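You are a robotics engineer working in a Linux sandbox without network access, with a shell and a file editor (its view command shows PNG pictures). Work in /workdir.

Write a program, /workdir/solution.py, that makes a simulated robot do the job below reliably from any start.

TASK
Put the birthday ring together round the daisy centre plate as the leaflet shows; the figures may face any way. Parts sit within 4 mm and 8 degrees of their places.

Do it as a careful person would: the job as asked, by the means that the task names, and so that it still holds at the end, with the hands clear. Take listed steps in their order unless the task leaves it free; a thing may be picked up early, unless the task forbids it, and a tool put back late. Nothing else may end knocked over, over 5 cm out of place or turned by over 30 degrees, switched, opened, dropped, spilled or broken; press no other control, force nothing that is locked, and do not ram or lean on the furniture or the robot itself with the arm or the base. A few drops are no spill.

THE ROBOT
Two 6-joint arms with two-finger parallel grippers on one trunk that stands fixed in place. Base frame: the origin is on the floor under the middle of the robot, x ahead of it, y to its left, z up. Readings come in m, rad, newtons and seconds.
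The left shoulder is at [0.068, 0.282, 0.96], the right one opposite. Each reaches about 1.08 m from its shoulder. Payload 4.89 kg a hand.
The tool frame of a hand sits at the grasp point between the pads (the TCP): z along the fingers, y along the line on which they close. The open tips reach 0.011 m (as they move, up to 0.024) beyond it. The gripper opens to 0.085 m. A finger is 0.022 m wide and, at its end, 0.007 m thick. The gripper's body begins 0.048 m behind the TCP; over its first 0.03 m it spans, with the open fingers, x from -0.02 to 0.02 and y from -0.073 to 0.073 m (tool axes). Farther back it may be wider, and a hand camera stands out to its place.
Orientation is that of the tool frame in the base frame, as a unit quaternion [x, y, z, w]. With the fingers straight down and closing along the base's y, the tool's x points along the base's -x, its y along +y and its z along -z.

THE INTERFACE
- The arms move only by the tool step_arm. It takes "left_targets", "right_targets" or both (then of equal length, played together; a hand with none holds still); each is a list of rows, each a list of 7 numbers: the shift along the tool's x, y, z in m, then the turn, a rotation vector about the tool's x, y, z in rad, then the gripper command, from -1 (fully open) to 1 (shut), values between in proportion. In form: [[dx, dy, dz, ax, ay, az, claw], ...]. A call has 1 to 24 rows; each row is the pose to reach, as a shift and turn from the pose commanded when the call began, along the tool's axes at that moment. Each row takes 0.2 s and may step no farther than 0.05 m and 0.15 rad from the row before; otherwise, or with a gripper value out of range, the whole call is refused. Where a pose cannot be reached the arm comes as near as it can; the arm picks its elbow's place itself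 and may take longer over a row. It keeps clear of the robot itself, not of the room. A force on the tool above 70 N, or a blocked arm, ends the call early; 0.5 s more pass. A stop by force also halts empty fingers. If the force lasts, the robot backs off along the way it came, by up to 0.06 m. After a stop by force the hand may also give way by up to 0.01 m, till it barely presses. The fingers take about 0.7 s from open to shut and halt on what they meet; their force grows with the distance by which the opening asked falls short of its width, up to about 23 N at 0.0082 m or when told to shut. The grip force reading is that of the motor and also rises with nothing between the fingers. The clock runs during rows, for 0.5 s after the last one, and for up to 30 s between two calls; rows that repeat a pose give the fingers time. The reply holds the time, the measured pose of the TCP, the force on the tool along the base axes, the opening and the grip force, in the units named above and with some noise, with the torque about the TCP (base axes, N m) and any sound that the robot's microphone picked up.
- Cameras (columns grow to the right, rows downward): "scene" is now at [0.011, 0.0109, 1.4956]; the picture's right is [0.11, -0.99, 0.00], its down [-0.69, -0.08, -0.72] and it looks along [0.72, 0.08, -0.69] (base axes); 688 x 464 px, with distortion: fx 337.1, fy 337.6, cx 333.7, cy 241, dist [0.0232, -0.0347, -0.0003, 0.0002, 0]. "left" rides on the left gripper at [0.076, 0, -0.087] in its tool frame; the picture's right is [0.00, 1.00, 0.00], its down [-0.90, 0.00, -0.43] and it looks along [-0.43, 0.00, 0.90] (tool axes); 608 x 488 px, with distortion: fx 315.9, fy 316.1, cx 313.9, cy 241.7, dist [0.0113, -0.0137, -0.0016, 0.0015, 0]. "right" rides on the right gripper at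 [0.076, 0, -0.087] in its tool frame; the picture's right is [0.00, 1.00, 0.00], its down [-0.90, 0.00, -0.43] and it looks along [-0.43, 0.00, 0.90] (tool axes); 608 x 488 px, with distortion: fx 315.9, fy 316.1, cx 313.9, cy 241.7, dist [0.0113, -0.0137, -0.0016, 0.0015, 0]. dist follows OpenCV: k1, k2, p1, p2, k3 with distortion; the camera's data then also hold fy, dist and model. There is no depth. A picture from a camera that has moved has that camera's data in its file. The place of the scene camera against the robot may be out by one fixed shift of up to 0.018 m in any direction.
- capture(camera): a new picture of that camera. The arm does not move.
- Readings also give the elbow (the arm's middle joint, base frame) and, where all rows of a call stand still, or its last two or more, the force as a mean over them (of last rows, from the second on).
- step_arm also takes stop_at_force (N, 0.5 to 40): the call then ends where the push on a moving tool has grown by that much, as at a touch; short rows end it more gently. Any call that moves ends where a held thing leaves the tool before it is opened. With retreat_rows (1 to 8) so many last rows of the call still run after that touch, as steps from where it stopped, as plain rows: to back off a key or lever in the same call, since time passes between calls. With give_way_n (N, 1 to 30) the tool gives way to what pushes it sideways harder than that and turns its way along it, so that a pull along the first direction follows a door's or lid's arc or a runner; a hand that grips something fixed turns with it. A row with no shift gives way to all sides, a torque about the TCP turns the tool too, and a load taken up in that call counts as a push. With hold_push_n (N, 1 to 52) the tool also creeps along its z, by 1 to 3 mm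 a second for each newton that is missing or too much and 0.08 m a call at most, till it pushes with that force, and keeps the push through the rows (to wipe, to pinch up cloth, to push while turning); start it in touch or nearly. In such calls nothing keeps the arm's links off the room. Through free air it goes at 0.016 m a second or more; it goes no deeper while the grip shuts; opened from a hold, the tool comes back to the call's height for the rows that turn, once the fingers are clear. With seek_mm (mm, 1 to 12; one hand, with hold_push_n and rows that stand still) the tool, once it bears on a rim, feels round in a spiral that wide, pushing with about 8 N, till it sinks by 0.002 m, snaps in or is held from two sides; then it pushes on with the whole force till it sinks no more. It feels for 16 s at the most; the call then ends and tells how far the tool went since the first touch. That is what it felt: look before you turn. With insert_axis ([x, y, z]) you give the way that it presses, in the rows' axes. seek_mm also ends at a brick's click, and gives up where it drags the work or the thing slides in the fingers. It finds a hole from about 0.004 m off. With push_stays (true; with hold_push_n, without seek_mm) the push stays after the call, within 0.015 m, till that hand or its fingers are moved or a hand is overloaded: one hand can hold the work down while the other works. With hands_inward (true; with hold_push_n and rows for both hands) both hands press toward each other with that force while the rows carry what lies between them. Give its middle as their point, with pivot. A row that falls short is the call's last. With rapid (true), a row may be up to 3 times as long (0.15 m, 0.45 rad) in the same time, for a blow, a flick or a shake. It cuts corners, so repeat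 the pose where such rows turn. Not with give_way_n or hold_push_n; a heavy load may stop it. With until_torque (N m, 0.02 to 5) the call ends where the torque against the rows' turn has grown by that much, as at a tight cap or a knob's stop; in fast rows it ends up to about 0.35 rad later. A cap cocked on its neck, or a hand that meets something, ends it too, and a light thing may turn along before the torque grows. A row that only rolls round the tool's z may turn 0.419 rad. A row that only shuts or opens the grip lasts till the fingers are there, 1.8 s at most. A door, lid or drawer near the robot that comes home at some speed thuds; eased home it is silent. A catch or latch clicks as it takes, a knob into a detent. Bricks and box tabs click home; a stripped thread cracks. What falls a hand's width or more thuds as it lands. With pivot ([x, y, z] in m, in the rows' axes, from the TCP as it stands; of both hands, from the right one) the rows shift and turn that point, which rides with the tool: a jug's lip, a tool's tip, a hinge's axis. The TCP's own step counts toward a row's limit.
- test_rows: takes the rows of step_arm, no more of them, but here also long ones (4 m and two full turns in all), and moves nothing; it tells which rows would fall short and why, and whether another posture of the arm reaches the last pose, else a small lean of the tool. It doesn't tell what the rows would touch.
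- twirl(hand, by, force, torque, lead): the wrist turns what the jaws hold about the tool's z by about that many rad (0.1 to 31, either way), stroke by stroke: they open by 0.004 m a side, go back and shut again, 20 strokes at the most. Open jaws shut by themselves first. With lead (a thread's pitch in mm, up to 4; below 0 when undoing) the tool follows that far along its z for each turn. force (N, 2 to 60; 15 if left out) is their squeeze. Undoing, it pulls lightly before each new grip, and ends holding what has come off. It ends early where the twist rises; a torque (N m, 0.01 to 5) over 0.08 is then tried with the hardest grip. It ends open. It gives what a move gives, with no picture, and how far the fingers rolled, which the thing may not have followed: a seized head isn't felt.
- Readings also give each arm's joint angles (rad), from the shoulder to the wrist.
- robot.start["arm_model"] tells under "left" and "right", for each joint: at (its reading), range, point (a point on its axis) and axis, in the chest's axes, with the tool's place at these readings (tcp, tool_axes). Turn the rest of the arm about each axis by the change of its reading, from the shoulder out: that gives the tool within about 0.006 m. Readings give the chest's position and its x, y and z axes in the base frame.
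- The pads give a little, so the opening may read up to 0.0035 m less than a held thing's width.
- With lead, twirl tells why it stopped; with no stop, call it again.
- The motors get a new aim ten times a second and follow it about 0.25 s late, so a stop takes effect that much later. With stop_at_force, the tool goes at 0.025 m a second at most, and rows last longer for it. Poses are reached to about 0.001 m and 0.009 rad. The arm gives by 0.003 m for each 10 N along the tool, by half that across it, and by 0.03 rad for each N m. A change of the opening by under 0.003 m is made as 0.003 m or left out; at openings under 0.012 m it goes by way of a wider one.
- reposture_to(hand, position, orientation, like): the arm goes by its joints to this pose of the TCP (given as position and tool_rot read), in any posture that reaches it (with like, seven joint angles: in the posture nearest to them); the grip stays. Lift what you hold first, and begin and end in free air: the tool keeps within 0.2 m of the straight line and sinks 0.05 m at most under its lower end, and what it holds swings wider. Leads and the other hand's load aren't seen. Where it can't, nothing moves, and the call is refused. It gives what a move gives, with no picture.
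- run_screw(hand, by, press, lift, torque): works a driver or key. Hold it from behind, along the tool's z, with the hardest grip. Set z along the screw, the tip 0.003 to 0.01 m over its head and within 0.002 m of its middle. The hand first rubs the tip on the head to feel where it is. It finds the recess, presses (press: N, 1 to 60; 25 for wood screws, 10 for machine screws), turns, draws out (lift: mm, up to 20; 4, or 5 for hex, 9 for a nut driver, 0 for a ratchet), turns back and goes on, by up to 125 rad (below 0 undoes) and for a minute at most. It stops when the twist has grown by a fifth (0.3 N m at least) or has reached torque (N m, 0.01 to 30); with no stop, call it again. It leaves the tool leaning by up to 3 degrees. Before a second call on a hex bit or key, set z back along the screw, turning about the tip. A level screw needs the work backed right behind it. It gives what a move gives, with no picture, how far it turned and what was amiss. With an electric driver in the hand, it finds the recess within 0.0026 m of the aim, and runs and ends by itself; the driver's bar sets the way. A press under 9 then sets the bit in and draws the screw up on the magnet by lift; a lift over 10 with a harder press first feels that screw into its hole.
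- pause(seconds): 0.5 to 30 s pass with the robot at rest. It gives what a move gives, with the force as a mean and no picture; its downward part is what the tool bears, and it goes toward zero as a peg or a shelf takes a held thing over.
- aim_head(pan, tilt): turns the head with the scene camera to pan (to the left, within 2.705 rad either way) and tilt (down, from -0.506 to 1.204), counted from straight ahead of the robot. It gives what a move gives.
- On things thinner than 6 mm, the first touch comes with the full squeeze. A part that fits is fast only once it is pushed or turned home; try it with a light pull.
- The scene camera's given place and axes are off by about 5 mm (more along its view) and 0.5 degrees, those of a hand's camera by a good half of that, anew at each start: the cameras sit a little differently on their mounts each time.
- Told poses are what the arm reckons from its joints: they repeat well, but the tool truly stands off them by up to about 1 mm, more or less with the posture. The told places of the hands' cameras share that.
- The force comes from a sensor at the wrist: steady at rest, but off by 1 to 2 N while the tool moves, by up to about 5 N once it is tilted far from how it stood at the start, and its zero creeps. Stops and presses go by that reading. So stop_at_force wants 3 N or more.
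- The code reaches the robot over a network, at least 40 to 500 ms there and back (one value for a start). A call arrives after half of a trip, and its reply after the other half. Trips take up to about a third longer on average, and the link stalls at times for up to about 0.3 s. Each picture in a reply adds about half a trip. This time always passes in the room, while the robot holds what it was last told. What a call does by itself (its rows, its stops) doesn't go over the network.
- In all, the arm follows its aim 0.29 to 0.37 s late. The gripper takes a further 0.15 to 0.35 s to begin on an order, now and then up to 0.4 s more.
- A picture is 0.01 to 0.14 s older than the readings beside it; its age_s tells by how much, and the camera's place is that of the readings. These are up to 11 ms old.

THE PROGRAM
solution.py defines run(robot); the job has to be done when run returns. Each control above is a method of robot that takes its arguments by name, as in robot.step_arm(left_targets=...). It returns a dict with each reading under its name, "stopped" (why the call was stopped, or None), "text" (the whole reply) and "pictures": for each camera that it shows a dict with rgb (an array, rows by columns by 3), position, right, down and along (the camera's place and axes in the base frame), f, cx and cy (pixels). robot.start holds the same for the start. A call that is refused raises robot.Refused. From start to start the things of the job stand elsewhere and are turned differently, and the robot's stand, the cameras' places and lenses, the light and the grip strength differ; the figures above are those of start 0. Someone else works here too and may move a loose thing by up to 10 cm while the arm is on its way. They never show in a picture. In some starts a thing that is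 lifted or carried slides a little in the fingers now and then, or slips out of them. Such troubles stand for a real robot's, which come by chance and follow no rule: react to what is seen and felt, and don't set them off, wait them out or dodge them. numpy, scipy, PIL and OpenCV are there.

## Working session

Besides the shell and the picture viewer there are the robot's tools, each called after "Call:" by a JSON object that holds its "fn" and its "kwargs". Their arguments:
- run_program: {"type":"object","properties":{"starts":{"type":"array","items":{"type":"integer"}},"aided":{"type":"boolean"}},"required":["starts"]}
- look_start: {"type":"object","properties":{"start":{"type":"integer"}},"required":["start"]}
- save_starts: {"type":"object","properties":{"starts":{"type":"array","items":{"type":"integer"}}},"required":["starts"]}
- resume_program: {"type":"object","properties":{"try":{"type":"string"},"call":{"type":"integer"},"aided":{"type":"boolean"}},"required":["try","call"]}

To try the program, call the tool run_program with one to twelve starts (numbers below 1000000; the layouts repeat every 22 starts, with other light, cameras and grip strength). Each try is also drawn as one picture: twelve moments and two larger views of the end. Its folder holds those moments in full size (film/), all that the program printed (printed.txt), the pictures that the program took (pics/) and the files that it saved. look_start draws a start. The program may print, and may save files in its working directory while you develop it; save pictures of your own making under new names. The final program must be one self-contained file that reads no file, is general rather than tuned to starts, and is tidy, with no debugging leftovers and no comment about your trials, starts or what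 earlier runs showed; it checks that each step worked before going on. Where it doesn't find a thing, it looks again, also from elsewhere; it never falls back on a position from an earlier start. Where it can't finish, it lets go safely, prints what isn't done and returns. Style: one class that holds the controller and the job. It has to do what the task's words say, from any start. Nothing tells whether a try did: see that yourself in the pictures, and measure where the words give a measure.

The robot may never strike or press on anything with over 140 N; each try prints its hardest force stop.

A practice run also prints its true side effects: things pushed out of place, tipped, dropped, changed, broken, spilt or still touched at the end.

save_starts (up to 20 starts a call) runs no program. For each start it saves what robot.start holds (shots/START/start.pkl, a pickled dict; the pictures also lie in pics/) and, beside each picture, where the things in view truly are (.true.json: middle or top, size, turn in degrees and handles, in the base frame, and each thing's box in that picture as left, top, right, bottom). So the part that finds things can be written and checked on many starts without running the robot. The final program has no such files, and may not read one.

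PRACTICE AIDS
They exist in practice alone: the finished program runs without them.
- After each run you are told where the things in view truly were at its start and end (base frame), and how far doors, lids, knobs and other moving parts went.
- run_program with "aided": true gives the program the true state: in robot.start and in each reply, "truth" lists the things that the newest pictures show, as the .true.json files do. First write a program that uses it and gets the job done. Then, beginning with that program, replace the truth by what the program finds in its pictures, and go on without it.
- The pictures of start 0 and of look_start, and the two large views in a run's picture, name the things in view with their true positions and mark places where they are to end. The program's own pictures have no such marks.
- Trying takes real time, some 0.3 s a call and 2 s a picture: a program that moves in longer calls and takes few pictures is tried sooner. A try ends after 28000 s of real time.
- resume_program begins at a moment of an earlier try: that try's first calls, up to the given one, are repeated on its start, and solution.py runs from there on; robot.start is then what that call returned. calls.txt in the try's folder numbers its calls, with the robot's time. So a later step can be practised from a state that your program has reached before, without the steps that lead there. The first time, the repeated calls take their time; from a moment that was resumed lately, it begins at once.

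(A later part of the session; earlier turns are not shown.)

```bash
cd /workdir/w; ls; wc -l src/*.py; cat build.sh dep.sh; cat src/10_head.py src/20_shapes.py
```

```text
a.png
b.png
base.py
build.sh
c1.py
cal0.pkl
cal1.pkl
cal10.pkl
cal11.pkl
cal12.pkl
cal13.pkl
cal14.pkl
cal15.pkl
cal16.pkl
cal17.pkl
cal18.pkl
cal19.pkl
cal2.pkl
cal3.pkl
cal4.pkl
cal5.pkl
cal6.pkl
cal7.pkl
cal8.pkl
cal9.pkl
dbg.py
dep.sh
dev.py
ed.py
fall0.pkl
fall1.pkl
fall2.pkl
fall3.pkl
fall4.pkl
fall5.pkl
fall6.pkl
fall7.pkl
kin0.py
leaf0.png
leaf1.png
m0.png
m1.py
m12.png
m16.png
m2.py
m3.py
m4.png
m4.py
m5.py
m6.py
m8.png
mont.py
par.sh
sol.py
src
st0.pkl
st1.pkl
st10.pkl
st11.pkl
st12.pkl
st13.pkl
st14.pkl
st15.pkl
st16.pkl
st17.pkl
st18.pkl
st19.pkl
st2.pkl
st3.pkl
st4.pkl
st5.pkl
st6.pkl
st7.pkl
st8.pkl
st9.pkl
stk0.pkl
stk1.pkl
stk10.pkl
stk11.pkl
stk12.pkl
stk13.pkl
stk14.pkl
stk15.pkl
stk16.pkl
stk17.pkl
stk18.pkl
stk19.pkl
stk2.pkl
stk3.pkl
stk4.pkl
stk5.pkl
stk6.pkl
stk7.pkl
stk8.pkl
stk9.pkl
sv0
sv1
sv10
sv11
sv12
sv13
sv14
sv15
sv16
sv17
sv18
sv19
sv2
sv3
sv4
sv5
sv6
sv7
sv8
sv9
t.py
t0.py
t1.py
t10.py
t11.py
t12.py
t13.py
t14.py
t15.py
t16.py
t17.py
t2.py
t3.py
t4.py
t5.py
t6.py
t7.py
t8.py
t9.py
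tile.py
x1.npy
x3.npy
x_drop.py
x_drop2.py
   51 src/10_head.py
  265 src/20_shapes.py
  221 src/30_vision.py
  131 src/35_maps.py
   82 src/37_strays.py
  188 src/40_arm.py
   96 src/50_plan.py
  389 src/60_class.py
  400 src/70_job.py
 1823 total
#!/bin/bash
cd /workdir; cat w/src/*.py > w/sol.py
#!/bin/bash
cd /workdir; w/build.sh; cat w/sol.py w/dbg.py > solution.py; python -c "import solution"
"""Put the birthday ring together round the daisy centre plate.

The hand cameras survey the table and calibrate themselves on the large parts. Every part is
located by fitting its outline to the pictures, carried with a grip that is checked for reach and
clearance, lowered until it is felt to sit, and looked at again before the next one is fetched.

Lengths are in metres and angles in radians; only the drawings of shapes are in millimetres.
"""
from types import SimpleNamespace as Record

import cv2
import numpy as np
from scipy import ndimage
from scipy.spatial.transform import Rotation

MM = 0.001
UP = np.array([0.0, 0.0, 1.0])
HANDS = ('left', 'right')

# The leaflet: the pieces anticlockwise as seen from above, what each part goes onto, and the steps.
RING_ORDER = ('yellow', 'orange', 'blue', 'green')
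TAKEN_BY = {**dict.fromkeys(RING_ORDER, ('plate',)), 'holder': RING_ORDER, 'candle': ('holder',),
            'daisy': ('yellow',), 'heart': ('green',), 'fir': ('blue',), 'ladybird': ('orange',)}
PIECE_STEPS = (('yellow', 'green'), ('blue', 'orange'))
STEPS = (*PIECE_STEPS, ('holder',), ('daisy', 'heart'), ('fir', 'ladybird'), ('candle',))


def unit(v):
    return v / np.maximum(np.linalg.norm(v, axis=-1, keepdims=True), 1e-12)


def wrap(angle):
    return (angle + np.pi) % (2 * np.pi) - np.pi


def turn(axis, angle):
    """Rotation matrices about the axis 'x', 'y' or 'z', one for each angle."""
    vectors = np.multiply.outer(angle, np.eye(3)['xyz'.index(axis)])
    return Rotation.from_rotvec(vectors.reshape(-1, 3)).as_matrix().reshape(np.shape(angle) + (3, 3))


def heading(axes):
    """Turn about the vertical of a thing that stands upright."""
    return np.arctan2(axes[1, 0], axes[0, 0])


def grid(*ranges):
    """All combinations of the given values, one to a row."""
    return np.stack(np.meshgrid(*ranges, indexing='ij'), -1).reshape(-1, len(ranges))


# ------------------------------------------------------------------------------------- shapes
# A loft is a pair of matching outlines, anticlockwise about the way from the first to the second.

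def arc(radius, start, end, count):
    angles = np.linspace(start, end, count)
    return radius * np.c_[np.cos(angles), np.sin(angles)]


def circle(radius, centre=(0, 0), count=32):
    return arc(radius, 0, 2 * np.pi, count + 1)[:-1] + centre


def level(outline, z):
    return np.c_[outline, np.full(len(outline), z)] * MM


def prism(outline, bottom, top):
    return level(outline, bottom), level(outline, top)


def cone(low_radius, bottom, high_radius, top):
    return level(circle(low_radius), bottom), level(circle(high_radius), top)


def slab(outline, thickness=8.0):
    """An upright flat piece whose outline is drawn in x and z."""
    return tuple(face @ turn('x', np.pi / 2).T for face in prism(outline, -thickness / 2, thickness / 2))


def box(x0, x1, y0, y1, bottom, top):
    return prism([(x0, y0), (x1, y0), (x1, y1), (x0, y1)], bottom, top)


def face_normals(loft):
    low, high = loft
    sides = unit(np.cross(np.roll(low, -1, 0) - low, high - low))
    return sides, unit(high.mean(0) - low.mean(0))


def half_spaces(lofts):
    """Faces of convex lofts as rows (normal, offset); the first two of each are its caps."""
    solids = []
    for low, high in lofts:
        sides, axis = face_normals((low, high))
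        solids.append(np.vstack([[*-axis, -axis @ low[0]], [*axis, axis @ high[0]],
                                 np.c_[sides, (sides * low).sum(1)]]))
    most = max(map(len, solids))
    return np.array([np.pad(faces, ((0, most - len(faces)), (0, 0)), 'edge') for faces in solids])


def depth_outside(solids, points):
    """How far each point lies outside each convex solid; negative within."""
    return (np.einsum('sfk,nk->nsf', solids[..., :3], points) - solids[..., 3]).max(-1)


def rim_samples(rim, sides, cap, step):
    """Rows (point, tangent, normal, normal, is_crease) spread evenly round a closed outline."""
    spans = np.roll(rim, -1, 0) - rim
    lengths = np.linalg.norm(spans, axis=1)
    ends = np.cumsum(lengths)
    along = np.arange(min(step, ends[-1]) / 2, ends[-1], step)
    i = np.searchsorted(ends, along)
    points = rim[i] + spans[i] * (1 - (ends[i] - along) / lengths[i])[:, None]
    return np.c_[points, unit(spans[i]), sides[i], np.tile(cap, (len(i), 1)), np.ones(len(i))]


def loft_samples(loft, step):
    """Samples of every edge of a loft, in the form that rim_samples gives."""
    low, high = loft
    sides, axis = face_normals(loft)
    before = np.roll(sides, 1, 0)
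    count = int(np.linalg.norm(high[0] - low[0]) / step)
    rows = [rim_samples(low, sides, -axis, step), rim_samples(high, sides, axis, step)]
    for share in (np.arange(count) + 0.5) / max(count, 1):
        rows.append(np.c_[low + share * (high - low), unit(high - low), before, sides,
                          (before * sides).sum(1) < 0.8])
    return np.vstack(rows)


def make_shape(patches, level_mm, plain=(), outer=None, marks=(), hollows=(), step=2.0, folds=1, smooth=False):
    """Describe a part for the cameras and for the planner.

    patches gives its convex lofts by colour; it is sought by the first colour at the height
    level_mm. plain are lofts of no telling colour and hollows are free of the colours. outer stands
    in for the lofts' edges, marks are outlines on level faces, and folds tells how often the shape
    repeats in a full turn (0 for a round one). A smooth shape shows no edges but its outline.
    """
    lofts = [loft for patch in patches.values() for loft in patch] + list(plain)
    solids = half_spaces(lofts)
    rows = [rim_samples(mark, np.tile(UP, (len(mark), 1)), UP, step * MM) for mark in marks]
    if outer is not None:
        rows.append(loft_samples(outer, step * MM))
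    else:
        for i, loft in enumerate(lofts):
            samples = loft_samples(loft, step * MM)
            others = np.delete(depth_outside(solids, samples[:, :3]), i, 1)
            rows.append(samples[(others > 0.2 * MM).all(1)])
    corners = [np.vstack(loft) for loft in lofts]
    points = np.vstack(corners)
    shape = Record(level=level_mm * MM, folds=folds, edges=np.vstack(rows), solids=solids, corners=corners,
                   points=points, height=points[:, 2].max(), radius=np.linalg.norm(points[:, :2], axis=1).max(),
                   colour=next(iter(patches)), hollows=half_spaces(hollows) if hollows else None, patches={})
    shape.edges[:, 12] *= not smooth
    across = np.arange(-shape.radius, shape.radius, max(shape.radius / 10, 2 * MM))
    probes = grid(across, across, np.arange(shape.level % (3 * MM), shape.height, 3 * MM))
    for colour, patch in patches.items():
        rest = [loft for loft in lofts if not any(loft is own for own in patch)]
        own = Record(solids=half_spaces(patch), rest=half_spaces(rest) if rest else None)
        inside = probes[within(shape, own.solids, probes, 0.4 * MM)]
        own.probes = inside[np.linspace(0, len(inside) - 1, 80).astype(int)]
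        shape.patches[colour] = own
    return shape


def within(shape, solids, points, depth):
    """Which points lie so deep in the shape's given solids and outside its hollows."""
    inside = (depth_outside(solids, points) < -depth).any(1)
    return inside if shape.hollows is None else inside & (depth_outside(shape.hollows, points) > depth).all(1)


RING_INNER, RING_MIDDLE, RING_OUTER, RING_HEIGHT = 65.2, 90.0, 114.7, 20.0
HOLE_ANGLE, HOLE_RADIUS, HOLE_FLOOR, CUP_FLOOR = np.pi / 8, 8.35, 7.0, 5.0
RACK_HOLES, RACK_FLOOR = grid([-60, 0, 60], [-79.5, -26.5, 26.5, 79.5]), 4.0


def hole_centre(side):
    """Centre of a piece's hole for a holder (side -1) or a figure (side 1), in mm."""
    return RING_MIDDLE * np.array([np.cos(HOLE_ANGLE) - 1, side * np.sin(HOLE_ANGLE)])


def piece_shape(colour):
    """A quarter of the ring; its origin is under its middle and x points outward."""
    origin = np.array([RING_MIDDLE, 0])
    inner_end, outer_end = (np.pi / 4 - 0.88 / r for r in (RING_INNER, RING_OUTER))
    notch = np.array([(80.6, 10.3), (80.6, -10.3)])
    neck = 5.26 / RING_INNER
    outline = np.vstack([arc(RING_OUTER, -outer_end, outer_end, 37), arc(RING_INNER, inner_end, neck, 13),
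                         notch, arc(RING_INNER, -neck, -inner_end, 13)]) - origin
    outside, inside = arc(RING_OUTER, -outer_end, outer_end, 9), arc(RING_INNER, -inner_end, inner_end, 9)
    sectors = [prism(np.array([outside[i], outside[i + 1], inside[i + 1], inside[i]]) - origin, 0, RING_HEIGHT)
               for i in range(8)]
    holes = [circle(HOLE_RADIUS, hole_centre(side)) for side in (-1, 1)]
    slot = np.array([(64, -5), *notch[::-1], (64, 5)]) - origin
    return make_shape({colour: sectors}, RING_HEIGHT - 0.5, outer=prism(outline, 0, RING_HEIGHT), step=3.5,
                      marks=[level(hole, RING_HEIGHT) for hole in holes],
                      hollows=[prism(gap, 0, 2 * RING_HEIGHT) for gap in (*holes, slot)])


def plate_shape():
    tenon = prism([(64.9, -4.3), (79.6, -8.9), (79.6, 8.9), (64.9, 4.3)], 0, RING_HEIGHT)
    tenons = [tuple(face @ axes.T for face in tenon) for axes in turn('z', np.arange(4) * np.pi / 2)]
    off_petal = wrap(np.arange(128) * np.pi / 8) / 8
    petals = 31 * np.cos(off_petal) + np.sqrt(np.maximum(11.4 ** 2 - (31 * np.sin(off_petal)) ** 2, 0))
    flower = circle(1, count=128) * petals[:, None]
    return make_shape({'wood': [prism(circle(64.2, count=72), 0, 8), *tenons]}, 7.5, step=3.0, folds=4,
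                      marks=[level(circle(13.8), 8.8), level(flower, 8.8)], hollows=[prism(circle(42), 0, 16)])


def rack_shape():
    holes = [circle(9, centre) for centre in RACK_HOLES]
    return make_shape({'brown': [box(-85, 85, -105, 105, 0, 14.2)]}, 13.5, step=4.0, folds=2,
                      marks=[level(hole, 14.2) for hole in holes[4:8]], hollows=[prism(hole, 0, 28) for hole in holes])


def make_shapes():
    peg = cone(7.8, 0, 7.8, 21)
    holder = [cone(14, 13, 14, 14), cone(7.8, 14, 7.8, 22.8), cone(7.8, 22.8, 6.6, 23.8)]
    skirts = [cone(13.5, 30.6, 7, 42), cone(10.7, 40.3, 4.7, 49.5), cone(8.1, 47.3, 0.5, 61.5)]
    heart = [slab(circle(9, (-7.6, 39))), slab(circle(9, (7.6, 39))), slab([(0, 20), (15, 33.9), (0, 43.5), (-15, 33.9)])]
    daisy = [slab(circle(6.1, centre + (0, 35.8), 20)) for centre in arc(10.8, np.pi / 2, 13 * np.pi / 6, 6)]
    shapes = {colour: piece_shape(colour) for colour in RING_ORDER}
    shapes.update(
        plate=plate_shape(), rack=rack_shape(),
        holder=make_shape({'brass': holder}, 13.5, [cone(7.8, 0, 7.8, 13)], folds=0),
        candle=make_shape({'cream': [cone(6, 0, 6, 63.7), cone(5.6, 63.7, 0.3, 67.5)]}, 45, step=1.5, folds=0, smooth=True),
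        fir=make_shape({'green': skirts}, 36, [peg, cone(9.2, 20.4, 9.2, 30.6)], folds=0),
        heart=make_shape({'pink': heart, 'beech': [peg]}, 37, folds=2),
        daisy=make_shape({'beech': [peg], 'pale': daisy}, 3.5, [slab(circle(8, (0, 35.8)))], folds=2),
        ladybird=make_shape({'red': [slab(circle(14.5, (0, 35.6)))], 'beech': [peg]}, 35,
                            [slab(circle(7.5, (0, 51)))], folds=2))
    return shapes


SHAPES = make_shapes()


def make_thing(kind, position, axes):
    """A part in a pose; host is the part of the ring that it sits on, and mark how sure its finding is."""
    return Record(kind=kind, shape=SHAPES[kind], position=np.array(position, float), axes=np.array(axes, float),
                  host=None, mark=0.0)


def is_small(thing):
    return thing.shape.radius < 0.03


def is_upright(thing):
    return thing.axes[2, 2] > 0.99


def in_base(thing, points):
    return points @ thing.axes.T + thing.position


def middle(thing):
    return in_base(thing, UP * thing.shape.height / 2)


def top(thing):
    return in_base(thing, thing.shape.points)[:, 2].max()


def leaning(yaw, lean, spin):
    """Axes of a part that is spun about its own axis and then leans toward the bearing yaw."""
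    return turn('z', yaw) @ turn('y', lean) @ turn('z', spin)


def attitude(thing):
    """The part's yaw, lean and spin; a flat figure's spin is rounded so that it leans on its edge or its face."""
    x, y, z = thing.axes[:, 2]
    yaw, lean = np.arctan2(y, x), np.arctan2(np.hypot(x, y), z)
    spin = heading(leaning(yaw, lean, 0).T @ thing.axes)
    return yaw, lean, np.round(spin / (np.pi / 2)) * np.pi / 2 if thing.shape.folds else spin


def resting(kind, place, axes):
    """A part with these axes whose middle is over the place and whose lowest point is at its height."""
    thing = make_thing(kind, place, axes)
    thing.position -= (*(middle(thing) - place)[:2], (thing.shape.points @ axes[2]).min())
    return thing


def seat(kind, host):
    """A part of this kind where it belongs on its host; a plate's x points at the yellow piece."""
    axes = host.axes
    if kind in RING_ORDER:
        axes = axes @ turn('z', RING_ORDER.index(kind) * np.pi / 2)
        return make_thing(kind, host.position + axes[:, 0] * RING_MIDDLE * MM, axes)
    place = (0, 0, CUP_FLOOR) if kind == 'candle' else (*hole_centre(-1 if kind == 'holder' else 1), HOLE_FLOOR)
    return make_thing(kind, in_base(host, np.array(place) * MM), axes)


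def quarter_turns(plate):
    return [make_thing('plate', plate.position, plate.axes @ axes) for axes in turn('z', np.arange(4) * np.pi / 2)]


def sits(thing, host):
    """Whether the part is in its place on the host."""
    place = seat(thing.kind, host)
    turned = abs(heading(place.axes.T @ thing.axes)) if thing.kind in RING_ORDER else 0
    return np.linalg.norm(thing.position - place.position) < 3.2 * MM and turned < np.radians(5) and is_upright(thing)


def rests_on(thing, other):
    return thing.host is not None and (thing.host is other or rests_on(thing.host, other))


def clash(thing, other):
    """Whether two parts would take up the same room."""
    if other is thing.host or other.kind == 'rack' and is_small(thing):
        return False
    core = in_base(thing, thing.shape.patches[thing.shape.colour].probes)
    return within(other.shape, other.shape.solids, (core - other.position) @ other.axes, 0).mean() > 0.25
```

```bash
cd /workdir/w; cat src/30_vision.py src/35_maps.py
```

```text
# ------------------------------------------------------------------------------------- pictures

# Ranges of hue in degrees, of saturation and of brightness against the table; brass and wax also glare.
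ANY = (-999, 999)
COLOURS = {
    'yellow': [((38, 68), (0.42, 2), (0.7, 9))], 'orange': [((15, 34), (0.42, 2), (1.1, 9)), ((15, 32), (0.7, 2), (0.6, 9))],
    'blue': [((205, 240), (0.25, 2), (0.3, 9))], 'green': [((92, 150), (0.18, 2), (0.2, 9))],
    'pink': [((-50, -6), (0.15, 0.65), (0.45, 9))], 'red': [((-10, 13), (0.38, 2), (0.25, 9))],
    'brown': [((14, 29), (0.25, 0.6), (0.3, 1.15))], 'wood': [((28, 75), (0.1, 0.6), (0.8, 9))],
    'beech': [((22, 46), (0.3, 0.8), (0.25, 1.4))],
    'cream': [((33, 70), (0.12, 0.45), (0.55, 9)), (ANY, (-1, 0.2), (1.08, 9))],
    'tinted': [(ANY, (0.17, 2), (0.25, 9))],
    'pale': [(ANY, (-1, 0.33), (0.5, 9))], 'brass': [((28, 66), (0.5, 2), (0.25, 9)), (ANY, (-1, 0.5), (1.35, 9))],
}
PROFILE_STEP = 0.5      # pixels between the samples of a search line across an edge
FAINTEST_EDGE = 4.0     # grey levels per pixel


def project(view, points):
    """Pixels at which the view shows base-frame points."""
    q = (points - view.position) @ view.axes
    depth = np.maximum(q[..., 2], 1e-3)
    x, y = q[..., 0] / depth, q[..., 1] / depth
    k1, k2, p1, p2, k3 = view.distortion
    r2 = np.minimum(x * x + y * y, 2.0)
    gain = 1 + r2 * (k1 + r2 * (k2 + r2 * k3))
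    x, y = np.clip(x, -3, 3), np.clip(y, -3, 3)
    bent = np.stack([x * gain + 2 * p1 * x * y + p2 * (r2 + 2 * x * x),
                     y * gain + 2 * p2 * x * y + p1 * (r2 + 2 * y * y)], -1)
    return bent * view.focal + view.centre


def sample(image, pixels):
    """Values of an image at any array of pixels; zero outside it."""
    count = pixels.size // 2
    where = np.zeros((count // 512 + 1, 512, 2), np.float32)
    where.reshape(-1, 2)[:count] = pixels.reshape(-1, 2)
    values = cv2.remap(image, where, None, cv2.INTER_LINEAR).reshape(-1, *image.shape[2:])
    return values[:count].reshape(pixels.shape[:-1] + image.shape[2:])


def silhouette(view, clouds, margin):
    """Mask of what the convex point clouds cover in the view, widened by so many pixels."""
    mask = np.zeros(view.rgb.shape[:2], np.uint8)
    for cloud in clouds:
        ahead = cloud[(cloud - view.position) @ view.axes[:, 2] > 0.01]
        if len(ahead) > 2:
            cv2.fillConvexPoly(mask, cv2.convexHull(np.round(project(view, ahead)).astype(np.int32)), 1)
    return cv2.dilate(mask, cv2.getStructuringElement(cv2.MORPH_ELLIPSE, (2 * margin + 1,) * 2)) > 0


def likeness(view, colour):
    """How well each pixel matches a named colour, from 0 to 1."""
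    if colour not in view.likeness:
        matches = [np.prod([np.clip(np.minimum(channel - low, high - channel) / soft + 0.5, 0, 1)
                            for channel, (low, high), soft in zip(view.hsv, ranges, (6, 0.1, 0.12))], 0)
                   for ranges in COLOURS[colour]]
        view.likeness[colour] = np.max(matches, 0).astype(np.float32)
    return view.likeness[colour]


def hidden_by(thing, solids, eye, points, margin):
    """Which points these solids of the thing hide from the eye, with their sides moved out by the margin."""
    eye, points = (eye - thing.position) @ thing.axes, (points - thing.position) @ thing.axes
    rays = points - eye
    centre = UP * thing.shape.height / 2
    nearest = eye + rays * np.clip(rays @ (centre - eye) / (rays * rays).sum(1), 0, 1)[:, None]
    near = np.linalg.norm(nearest - centre, axis=1) < np.hypot(thing.shape.radius, centre[2]) + 3 * MM
    hidden = np.zeros(len(points), bool)
    if near.any():
        room = solids[..., 3] - solids[..., :3] @ eye + np.where(np.arange(solids.shape[1]) < 2, -0.4 * MM, margin)
        rate = np.einsum('sfk,nk->nsf', solids[..., :3], rays[near])
        time = room / np.where(np.abs(rate) < 1e-12, 1e-12, rate)
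        enter, leave = np.where(rate <= -1e-12, time, 0).max(-1), np.where(rate > -1e-12, time, 1).min(-1)
        hidden[near] = (np.maximum(enter, 0) < np.minimum(leave, 1)).any(1)
    return hidden


def in_sight(view, points, blockers):
    """Which points show in the view, clear of the gripper and of the blocking things."""
    seen = sample(view.free, project(view, points)) > 0.99
    for blocker in blockers:
        seen[seen] = ~hidden_by(blocker, blocker.shape.solids, view.position, points[seen], 1.0 * MM)
    return seen


def colour_share(thing, views, others):
    """The share of the thing's worst matching patch that has its colour; patches that hardly show are left out."""
    shares = []
    for colour, patch in thing.shape.patches.items():
        values, probes = [], in_base(thing, patch.probes)
        for view in views:
            seen = in_sight(view, probes, others)
            if patch.rest is not None:
                seen[seen] = ~hidden_by(thing, patch.rest, view.position, probes[seen], 0)
            values.extend(sample(likeness(view, colour), project(view, probes[seen])))
        if len(values) >= len(probes) * len(views) / 4:
            shares.append(np.mean(values))
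    return min(shares, default=0.0)


def scan_edges(thing, view, others, reach):
    """Search lines across the thing's visible edges, each so many pixels long to either side.

    Gives the edge points, the pixels that each moves along its line for a metre of shift in x, y
    and z, and the picture's contrast along the lines.
    """
    edges = thing.shape.edges
    toward = (view.position - thing.position) @ thing.axes - edges[:, :3]
    first, second = (toward * edges[:, 6:9]).sum(1) > 0, (toward * edges[:, 9:12]).sum(1) > 0
    edges = edges[(first != second) | (first & second & (edges[:, 12] > 0))]
    points, tangents = in_base(thing, edges[:, :3]), edges[:, 3:6] @ thing.axes.T
    seen = in_sight(view, points, others) & (np.linalg.norm(np.cross(unit(points - view.position), tangents), axis=1) > 0.25)
    seen[seen] = ~hidden_by(thing, thing.shape.solids, view.position, points[seen], -0.25 * MM)
    points, tangents = points[seen], tangents[seen]
    pixels = project(view, points)
    slopes = (project(view, points[:, None] + 1e-4 * np.eye(3)) - pixels[:, None]) / 1e-4
    along = unit(np.einsum('nk,nkj->nj', tangents, slopes))
    across = along[:, ::-1] * (1, -1)
    offsets = np.arange(-reach - 2, reach + 2.01, PROFILE_STEP)
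    lines = pixels[:, None] + offsets[:, None] * across[:, None]
    colours = sum(sample(view.rgb, lines + shift * along[:, None]) for shift in (-1, 0, 1)) / 3
    change = ndimage.gaussian_filter1d(colours, 0.7 / PROFILE_STEP, axis=1, order=1) / PROFILE_STEP
    contrast = np.linalg.norm(change, axis=-1) * (sample(view.free, lines) > 0.99)
    return Record(points=points, slope=np.einsum('nkj,nj->nk', slopes, across), offsets=offsets, contrast=contrast)


def join_scans(scans):
    return Record(offsets=scans[0].offsets, **{name: np.concatenate([getattr(scan, name) for scan in scans])
                                               for name in ('points', 'slope', 'contrast')})


def motion_slopes(scan, origin):
    """Pixels along each search line for a shift and for a turn about the origin."""
    return np.c_[scan.slope, np.cross(scan.points - origin, scan.slope)]


def nearest_edges(scan, expected, window):
    """Offset of the best edge near the expected offset on each line, and whether there is one."""
    g = scan.contrast
    before, after = np.roll(g, 1, 1), np.roll(g, -1, 1)
    away = (scan.offsets - np.reshape(expected, (-1, 1))) / window
    merit = g * ((g >= before) & (g > after) & (np.abs(away) <= 1) & (before > 0) & (after > 0)) * np.exp(-away ** 2)
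    best = np.arange(len(g)), merit.argmax(1)
    shift = 0.5 * (before - after)[best] / np.minimum((before - 2 * g + after)[best], -1e-6)
    return scan.offsets[best[1]] + PROFILE_STEP * shift, (merit[best] > 0) & (g[best] > FAINTEST_EDGE)


def best_motion(scan, slopes, motions):
    """The one of the trial motions that lays the most edge points on edges of the picture."""
    strength = ndimage.gaussian_filter1d(scan.contrast / (scan.contrast + 15), 0.5 / PROFILE_STEP, axis=1)
    index = np.round((motions @ slopes.T - scan.offsets[0]) / PROFILE_STEP).astype(int)
    scores = strength[np.arange(len(slopes)), np.clip(index, 0, len(scan.offsets) - 1)].sum(1)
    return motions[scores.argmax()]


def trial_motions(shape, shift, angle):
    """Shifts and turns on the table, up to the given ones, in steps of about a millimetre."""
    steps = np.arange(-shift, shift + 1e-9, MM)
    count = 0 if shape.folds == 0 else int(np.ceil(angle * shape.radius / (1.2 * MM)))
    return grid(steps, steps, [0], [0], [0], np.linspace(-angle, angle, 2 * count + 1) * (count > 0))


def solve(slopes, offsets, spread, so_far):
    """Robust least-squares step for parameters of the given spread, already moved by so_far."""
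    scaled = slopes * spread
    pull = np.divide(so_far, spread, out=np.zeros(len(spread)), where=spread > 0)
    weights = np.ones(len(offsets))
    for softness in (1.5, 1.0, 0.6, 0.4, 0.4, 0.4):
        step = np.linalg.solve(scaled.T * weights @ scaled + np.eye(len(spread)), scaled.T * weights @ offsets - pull)
        weights = 1 / (1 + ((offsets - scaled @ step) / softness) ** 2)
    return step * spread


def displace(thing, motion):
    """Shift the thing and turn it about its middle."""
    centre = middle(thing) + motion[:3]
    thing.axes = Rotation.from_rotvec(motion[3:]).as_matrix() @ thing.axes
    thing.position = thing.position + centre - middle(thing)


def fit_edges(thing, views, others, spread, trials=None, frame=np.eye(3)):
    """Move the thing so that its edges lie on those of the pictures.

    spread gives the likely shift and turn along the axes of the frame, and trials are motions in
    that frame to choose the beginning from. Returns the share of edge points that then match and
    their number.
    """
    basis = np.kron(np.eye(2), frame)
    if trials is not None:
        scan = join_scans([scan_edges(thing, view, others, 20) for view in views])
        displace(thing, basis @ best_motion(scan, motion_slopes(scan, middle(thing)) @ basis, trials))
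    so_far = np.zeros(6)
    for window in (3.0, 2.0, 1.5):
        scan = join_scans([scan_edges(thing, view, others, 3) for view in views])
        offsets, found = nearest_edges(scan, 0, window)
        slopes = motion_slopes(scan, middle(thing)) @ basis
        step = solve(slopes[found], offsets[found], np.asarray(spread, float), so_far)
        displace(thing, basis @ step)
        so_far += step
    matched = found & (np.abs(offsets - slopes @ step) < 0.9)
    return matched.sum() / max(len(matched), 1), len(matched)


def mark_fit(thing, views, others, spread, trials):
    """Fit the thing to the views and mark it, from 0 to 1, by how well its edges and colours then match."""
    share, count = fit_edges(thing, views, others, spread, trials)
    thing.mark = share * count / (count + 10) * min(colour_share(thing, views, others) / 0.5, 1)


def views_of(thing, views, others, most):
    """The nearest views that show the thing; none unless there are two."""
    probes = in_base(thing, np.vstack([patch.probes for patch in thing.shape.patches.values()]))
    showing = [view for view in views if in_sight(view, probes, others).mean() > 0.3]
    return sorted(showing, key=lambda view: np.linalg.norm(view.position - thing.position))[:most] if len(showing) > 1 else []


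def surest(things):
    return sorted(things, key=lambda thing: -thing.mark)


# ------------------------------------------------------------------------------------- maps of the table

CELL = 0.002
MAP_X, MAP_Y = np.arange(0.48, 1.24, CELL), np.arange(-0.62, 0.74, CELL)
MAP = grid(MAP_X, MAP_Y).reshape(len(MAP_X), len(MAP_Y), 2)


def map_pixels(view, z):
    """Where the view shows each cell of the map at this height, kept for later calls."""
    if z not in view.map_pixels:
        sparse = cv2.resize(MAP, None, fx=0.25, fy=0.25, interpolation=cv2.INTER_AREA)
        pixels = project(view, np.dstack([sparse, np.full(sparse.shape[:2], z)]))
        view.map_pixels = {z: cv2.resize(pixels.astype(np.float32), MAP.shape[1::-1])}
    return view.map_pixels[z]


def colour_map(views, colour, z):
    """For each cell at this height, the share of the views showing it that see the colour there."""
    total, count = np.zeros((2,) + MAP.shape[:2], np.float32)
    for view in views:
        pixels = map_pixels(view, z)
        total += sample(likeness(view, colour) * view.free, pixels)
        count += sample(view.free, pixels)
    return total / (count + 0.3)


def section(shape, axes, z, half):
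    """Picture, seen from above, of where the shape has its colour at this height over its origin."""
    steps = np.arange(-2 * half - 0.5, 2 * half + 1) * CELL / 2
    inside = within(shape, shape.patches[shape.colour].solids, grid(steps, steps, [z]) @ axes, 0)
    return inside.reshape(2 * half + 1, 2, 2 * half + 1, 2).mean((1, 3)).astype(np.float32)


def match_section(seen, allowed, inside, folds, radius, most):
    """The best places and turns of a section among the allowed cells of a colour map."""
    rim = cv2.dilate(inside, cv2.getStructuringElement(cv2.MORPH_ELLIPSE, (9, 9))) - inside
    kernel = inside / inside.sum() - 0.7 * rim / rim.sum()
    half = len(kernel) // 2
    best, turns = np.full(seen.shape, -1.0, np.float32), np.zeros(seen.shape)
    rows, columns = np.nonzero((seen > 0.3) & allowed)
    if not len(rows):
        return []
    window = np.s_[max(rows.min() - half, 0):rows.max() + half, max(columns.min() - half, 0):columns.max() + half]
    count = int(np.ceil(2 * np.pi * radius / folds / (4 * CELL))) if folds else 1
    for angle in np.arange(count) * 2 * np.pi / max(folds, 1) / count:
        turned = cv2.warpAffine(kernel, cv2.getRotationMatrix2D((half, half), np.degrees(angle), 1), kernel.shape)
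        score = cv2.filter2D(seen[window], -1, turned, borderType=cv2.BORDER_CONSTANT)
        turns[window][score > best[window]] = angle
        best[window] = np.maximum(best[window], score)
    places = []
    best[~allowed] = -1
    while len(places) < most and best.max() > 0.15:
        cell = np.unravel_index(best.argmax(), best.shape)
        places.append((MAP[cell], turns[cell]))
        best[np.linalg.norm(MAP - MAP[cell], axis=-1) < max(0.6 * radius, 0.014)] = -1
    return places


LEAFLET_WIDTH, LEAFLET_HEIGHT, LEAFLET_LEAN = 0.42, 0.28, 0.42


def step_maps(views, z):
    """Maps of the colour's change along x and along y, and of the rise in brightness along x."""
    totals, count = np.zeros((3,) + MAP.shape[:2], np.float32), np.zeros(MAP.shape[:2], np.float32)
    for view in views:
        pixels = map_pixels(view, z)
        shown = cv2.erode(sample(view.free, pixels), np.ones((9, 9), np.uint8)) > 0.99
        colour = np.log(sample(view.rgb, pixels) + 10)
        changes = [np.linalg.norm(ndimage.correlate1d(colour, [-1, 0, 1], axis), axis=-1) for axis in (0, 1)]
        rise = ndimage.correlate1d(colour.mean(-1), np.array([0, -1.5, -1.5, 0, 1, 1, 1]) / 3, 0)
        totals += np.minimum([*changes, rise], 0.15) / 0.15 * shown
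        count += shown
    return totals / np.maximum(count, 1), count > 0


def find_table(views, z):
    """The table's front and left edges and the foot of each leaflet that stands on it."""
    (across_x, across_y, rise), shown = step_maps(views, z)
    rows, columns = (MAP_X > 0.52) & (MAP_X < 0.72), (MAP_Y > -0.3) & (MAP_Y < 0.45)
    front = MAP_X[rows][np.percentile(across_x[rows][:, columns], 35, axis=1).argmax()]
    rows, columns = (MAP_X > front + 0.02) & (MAP_X < 1.1), (MAP_Y > 0.4) & (MAP_Y < 0.7)
    left = MAP_Y[columns][np.percentile(across_y[rows][:, columns], 35, axis=0).argmax()]
    evidence = ((np.maximum(rise, 0) - 0.35) * shown).astype(np.float32)
    half = int(LEAFLET_WIDTH / 2 / CELL)
    line = np.zeros((2 * half + 1,) * 2, np.float32)
    line[half] = 1 / len(line)
    angles = np.arange(-0.4, 0.41, 0.0125)
    scores = np.array([cv2.filter2D(evidence[MAP_X > 0.84], -1, cv2.warpAffine(
        line, cv2.getRotationMatrix2D((half, half), np.degrees(angle), 1), line.shape),
        borderType=cv2.BORDER_CONSTANT) for angle in angles])
    cells = MAP[MAP_X > 0.84]
    scores[:, cells[..., 0] < 0.94] = -1
    leaflets = []
    while scores.max() > 0.15:
        angle, *cell = np.unravel_index(scores.argmax(), scores.shape)
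        foot = cells[tuple(cell)]
        leaflets.append(Record(position=np.array([*foot, z]), axes=turn('z', angles[angle])))
        scores[:, np.abs(cells[..., 1] - foot[1]) < 0.9 * LEAFLET_WIDTH] = -1
    return front, left, leaflets


def table_top(table):
    """Mask of the map's cells that lie on the table and before the leaflets."""
    mask = (MAP[..., 0] > table.front) & (MAP[..., 1] < table.left) & (MAP[..., 0] < 1.16)
    for leaflet in table.leaflets:
        local = (MAP - leaflet.position[:2]) @ leaflet.axes[:2, :2]
        mask &= (local[..., 0] < -0.005) | (np.abs(local[..., 1]) > LEAFLET_WIDTH / 2 + 0.005)
    return mask


def cells_of(points):
    """Map column and row of base-frame points, as pixels."""
    return (points[..., 1::-1] - (MAP_Y[0], MAP_X[0])) / CELL


def height_map(things, floor):
    """How high the things stand over the floor in each cell."""
    heights = np.zeros(MAP.shape[:2], np.float32)
    for thing in things:
        for cloud in thing.shape.corners if not is_small(thing) else [thing.shape.points]:
            cloud = in_base(thing, cloud)
            outline = cv2.convexHull(np.round(cells_of(cloud) * 16).astype(np.int32))
            top = np.ceil((cloud[:, 2].max() - floor - 0.4 * MM) / MM) * MM
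            np.maximum(heights, cv2.fillConvexPoly(np.zeros_like(heights), outline, top, shift=4), out=heights)
    return heights


def distance_to(mask):
    return cv2.distanceTransform((~mask).astype(np.uint8), cv2.DIST_L2, 5) * CELL
```

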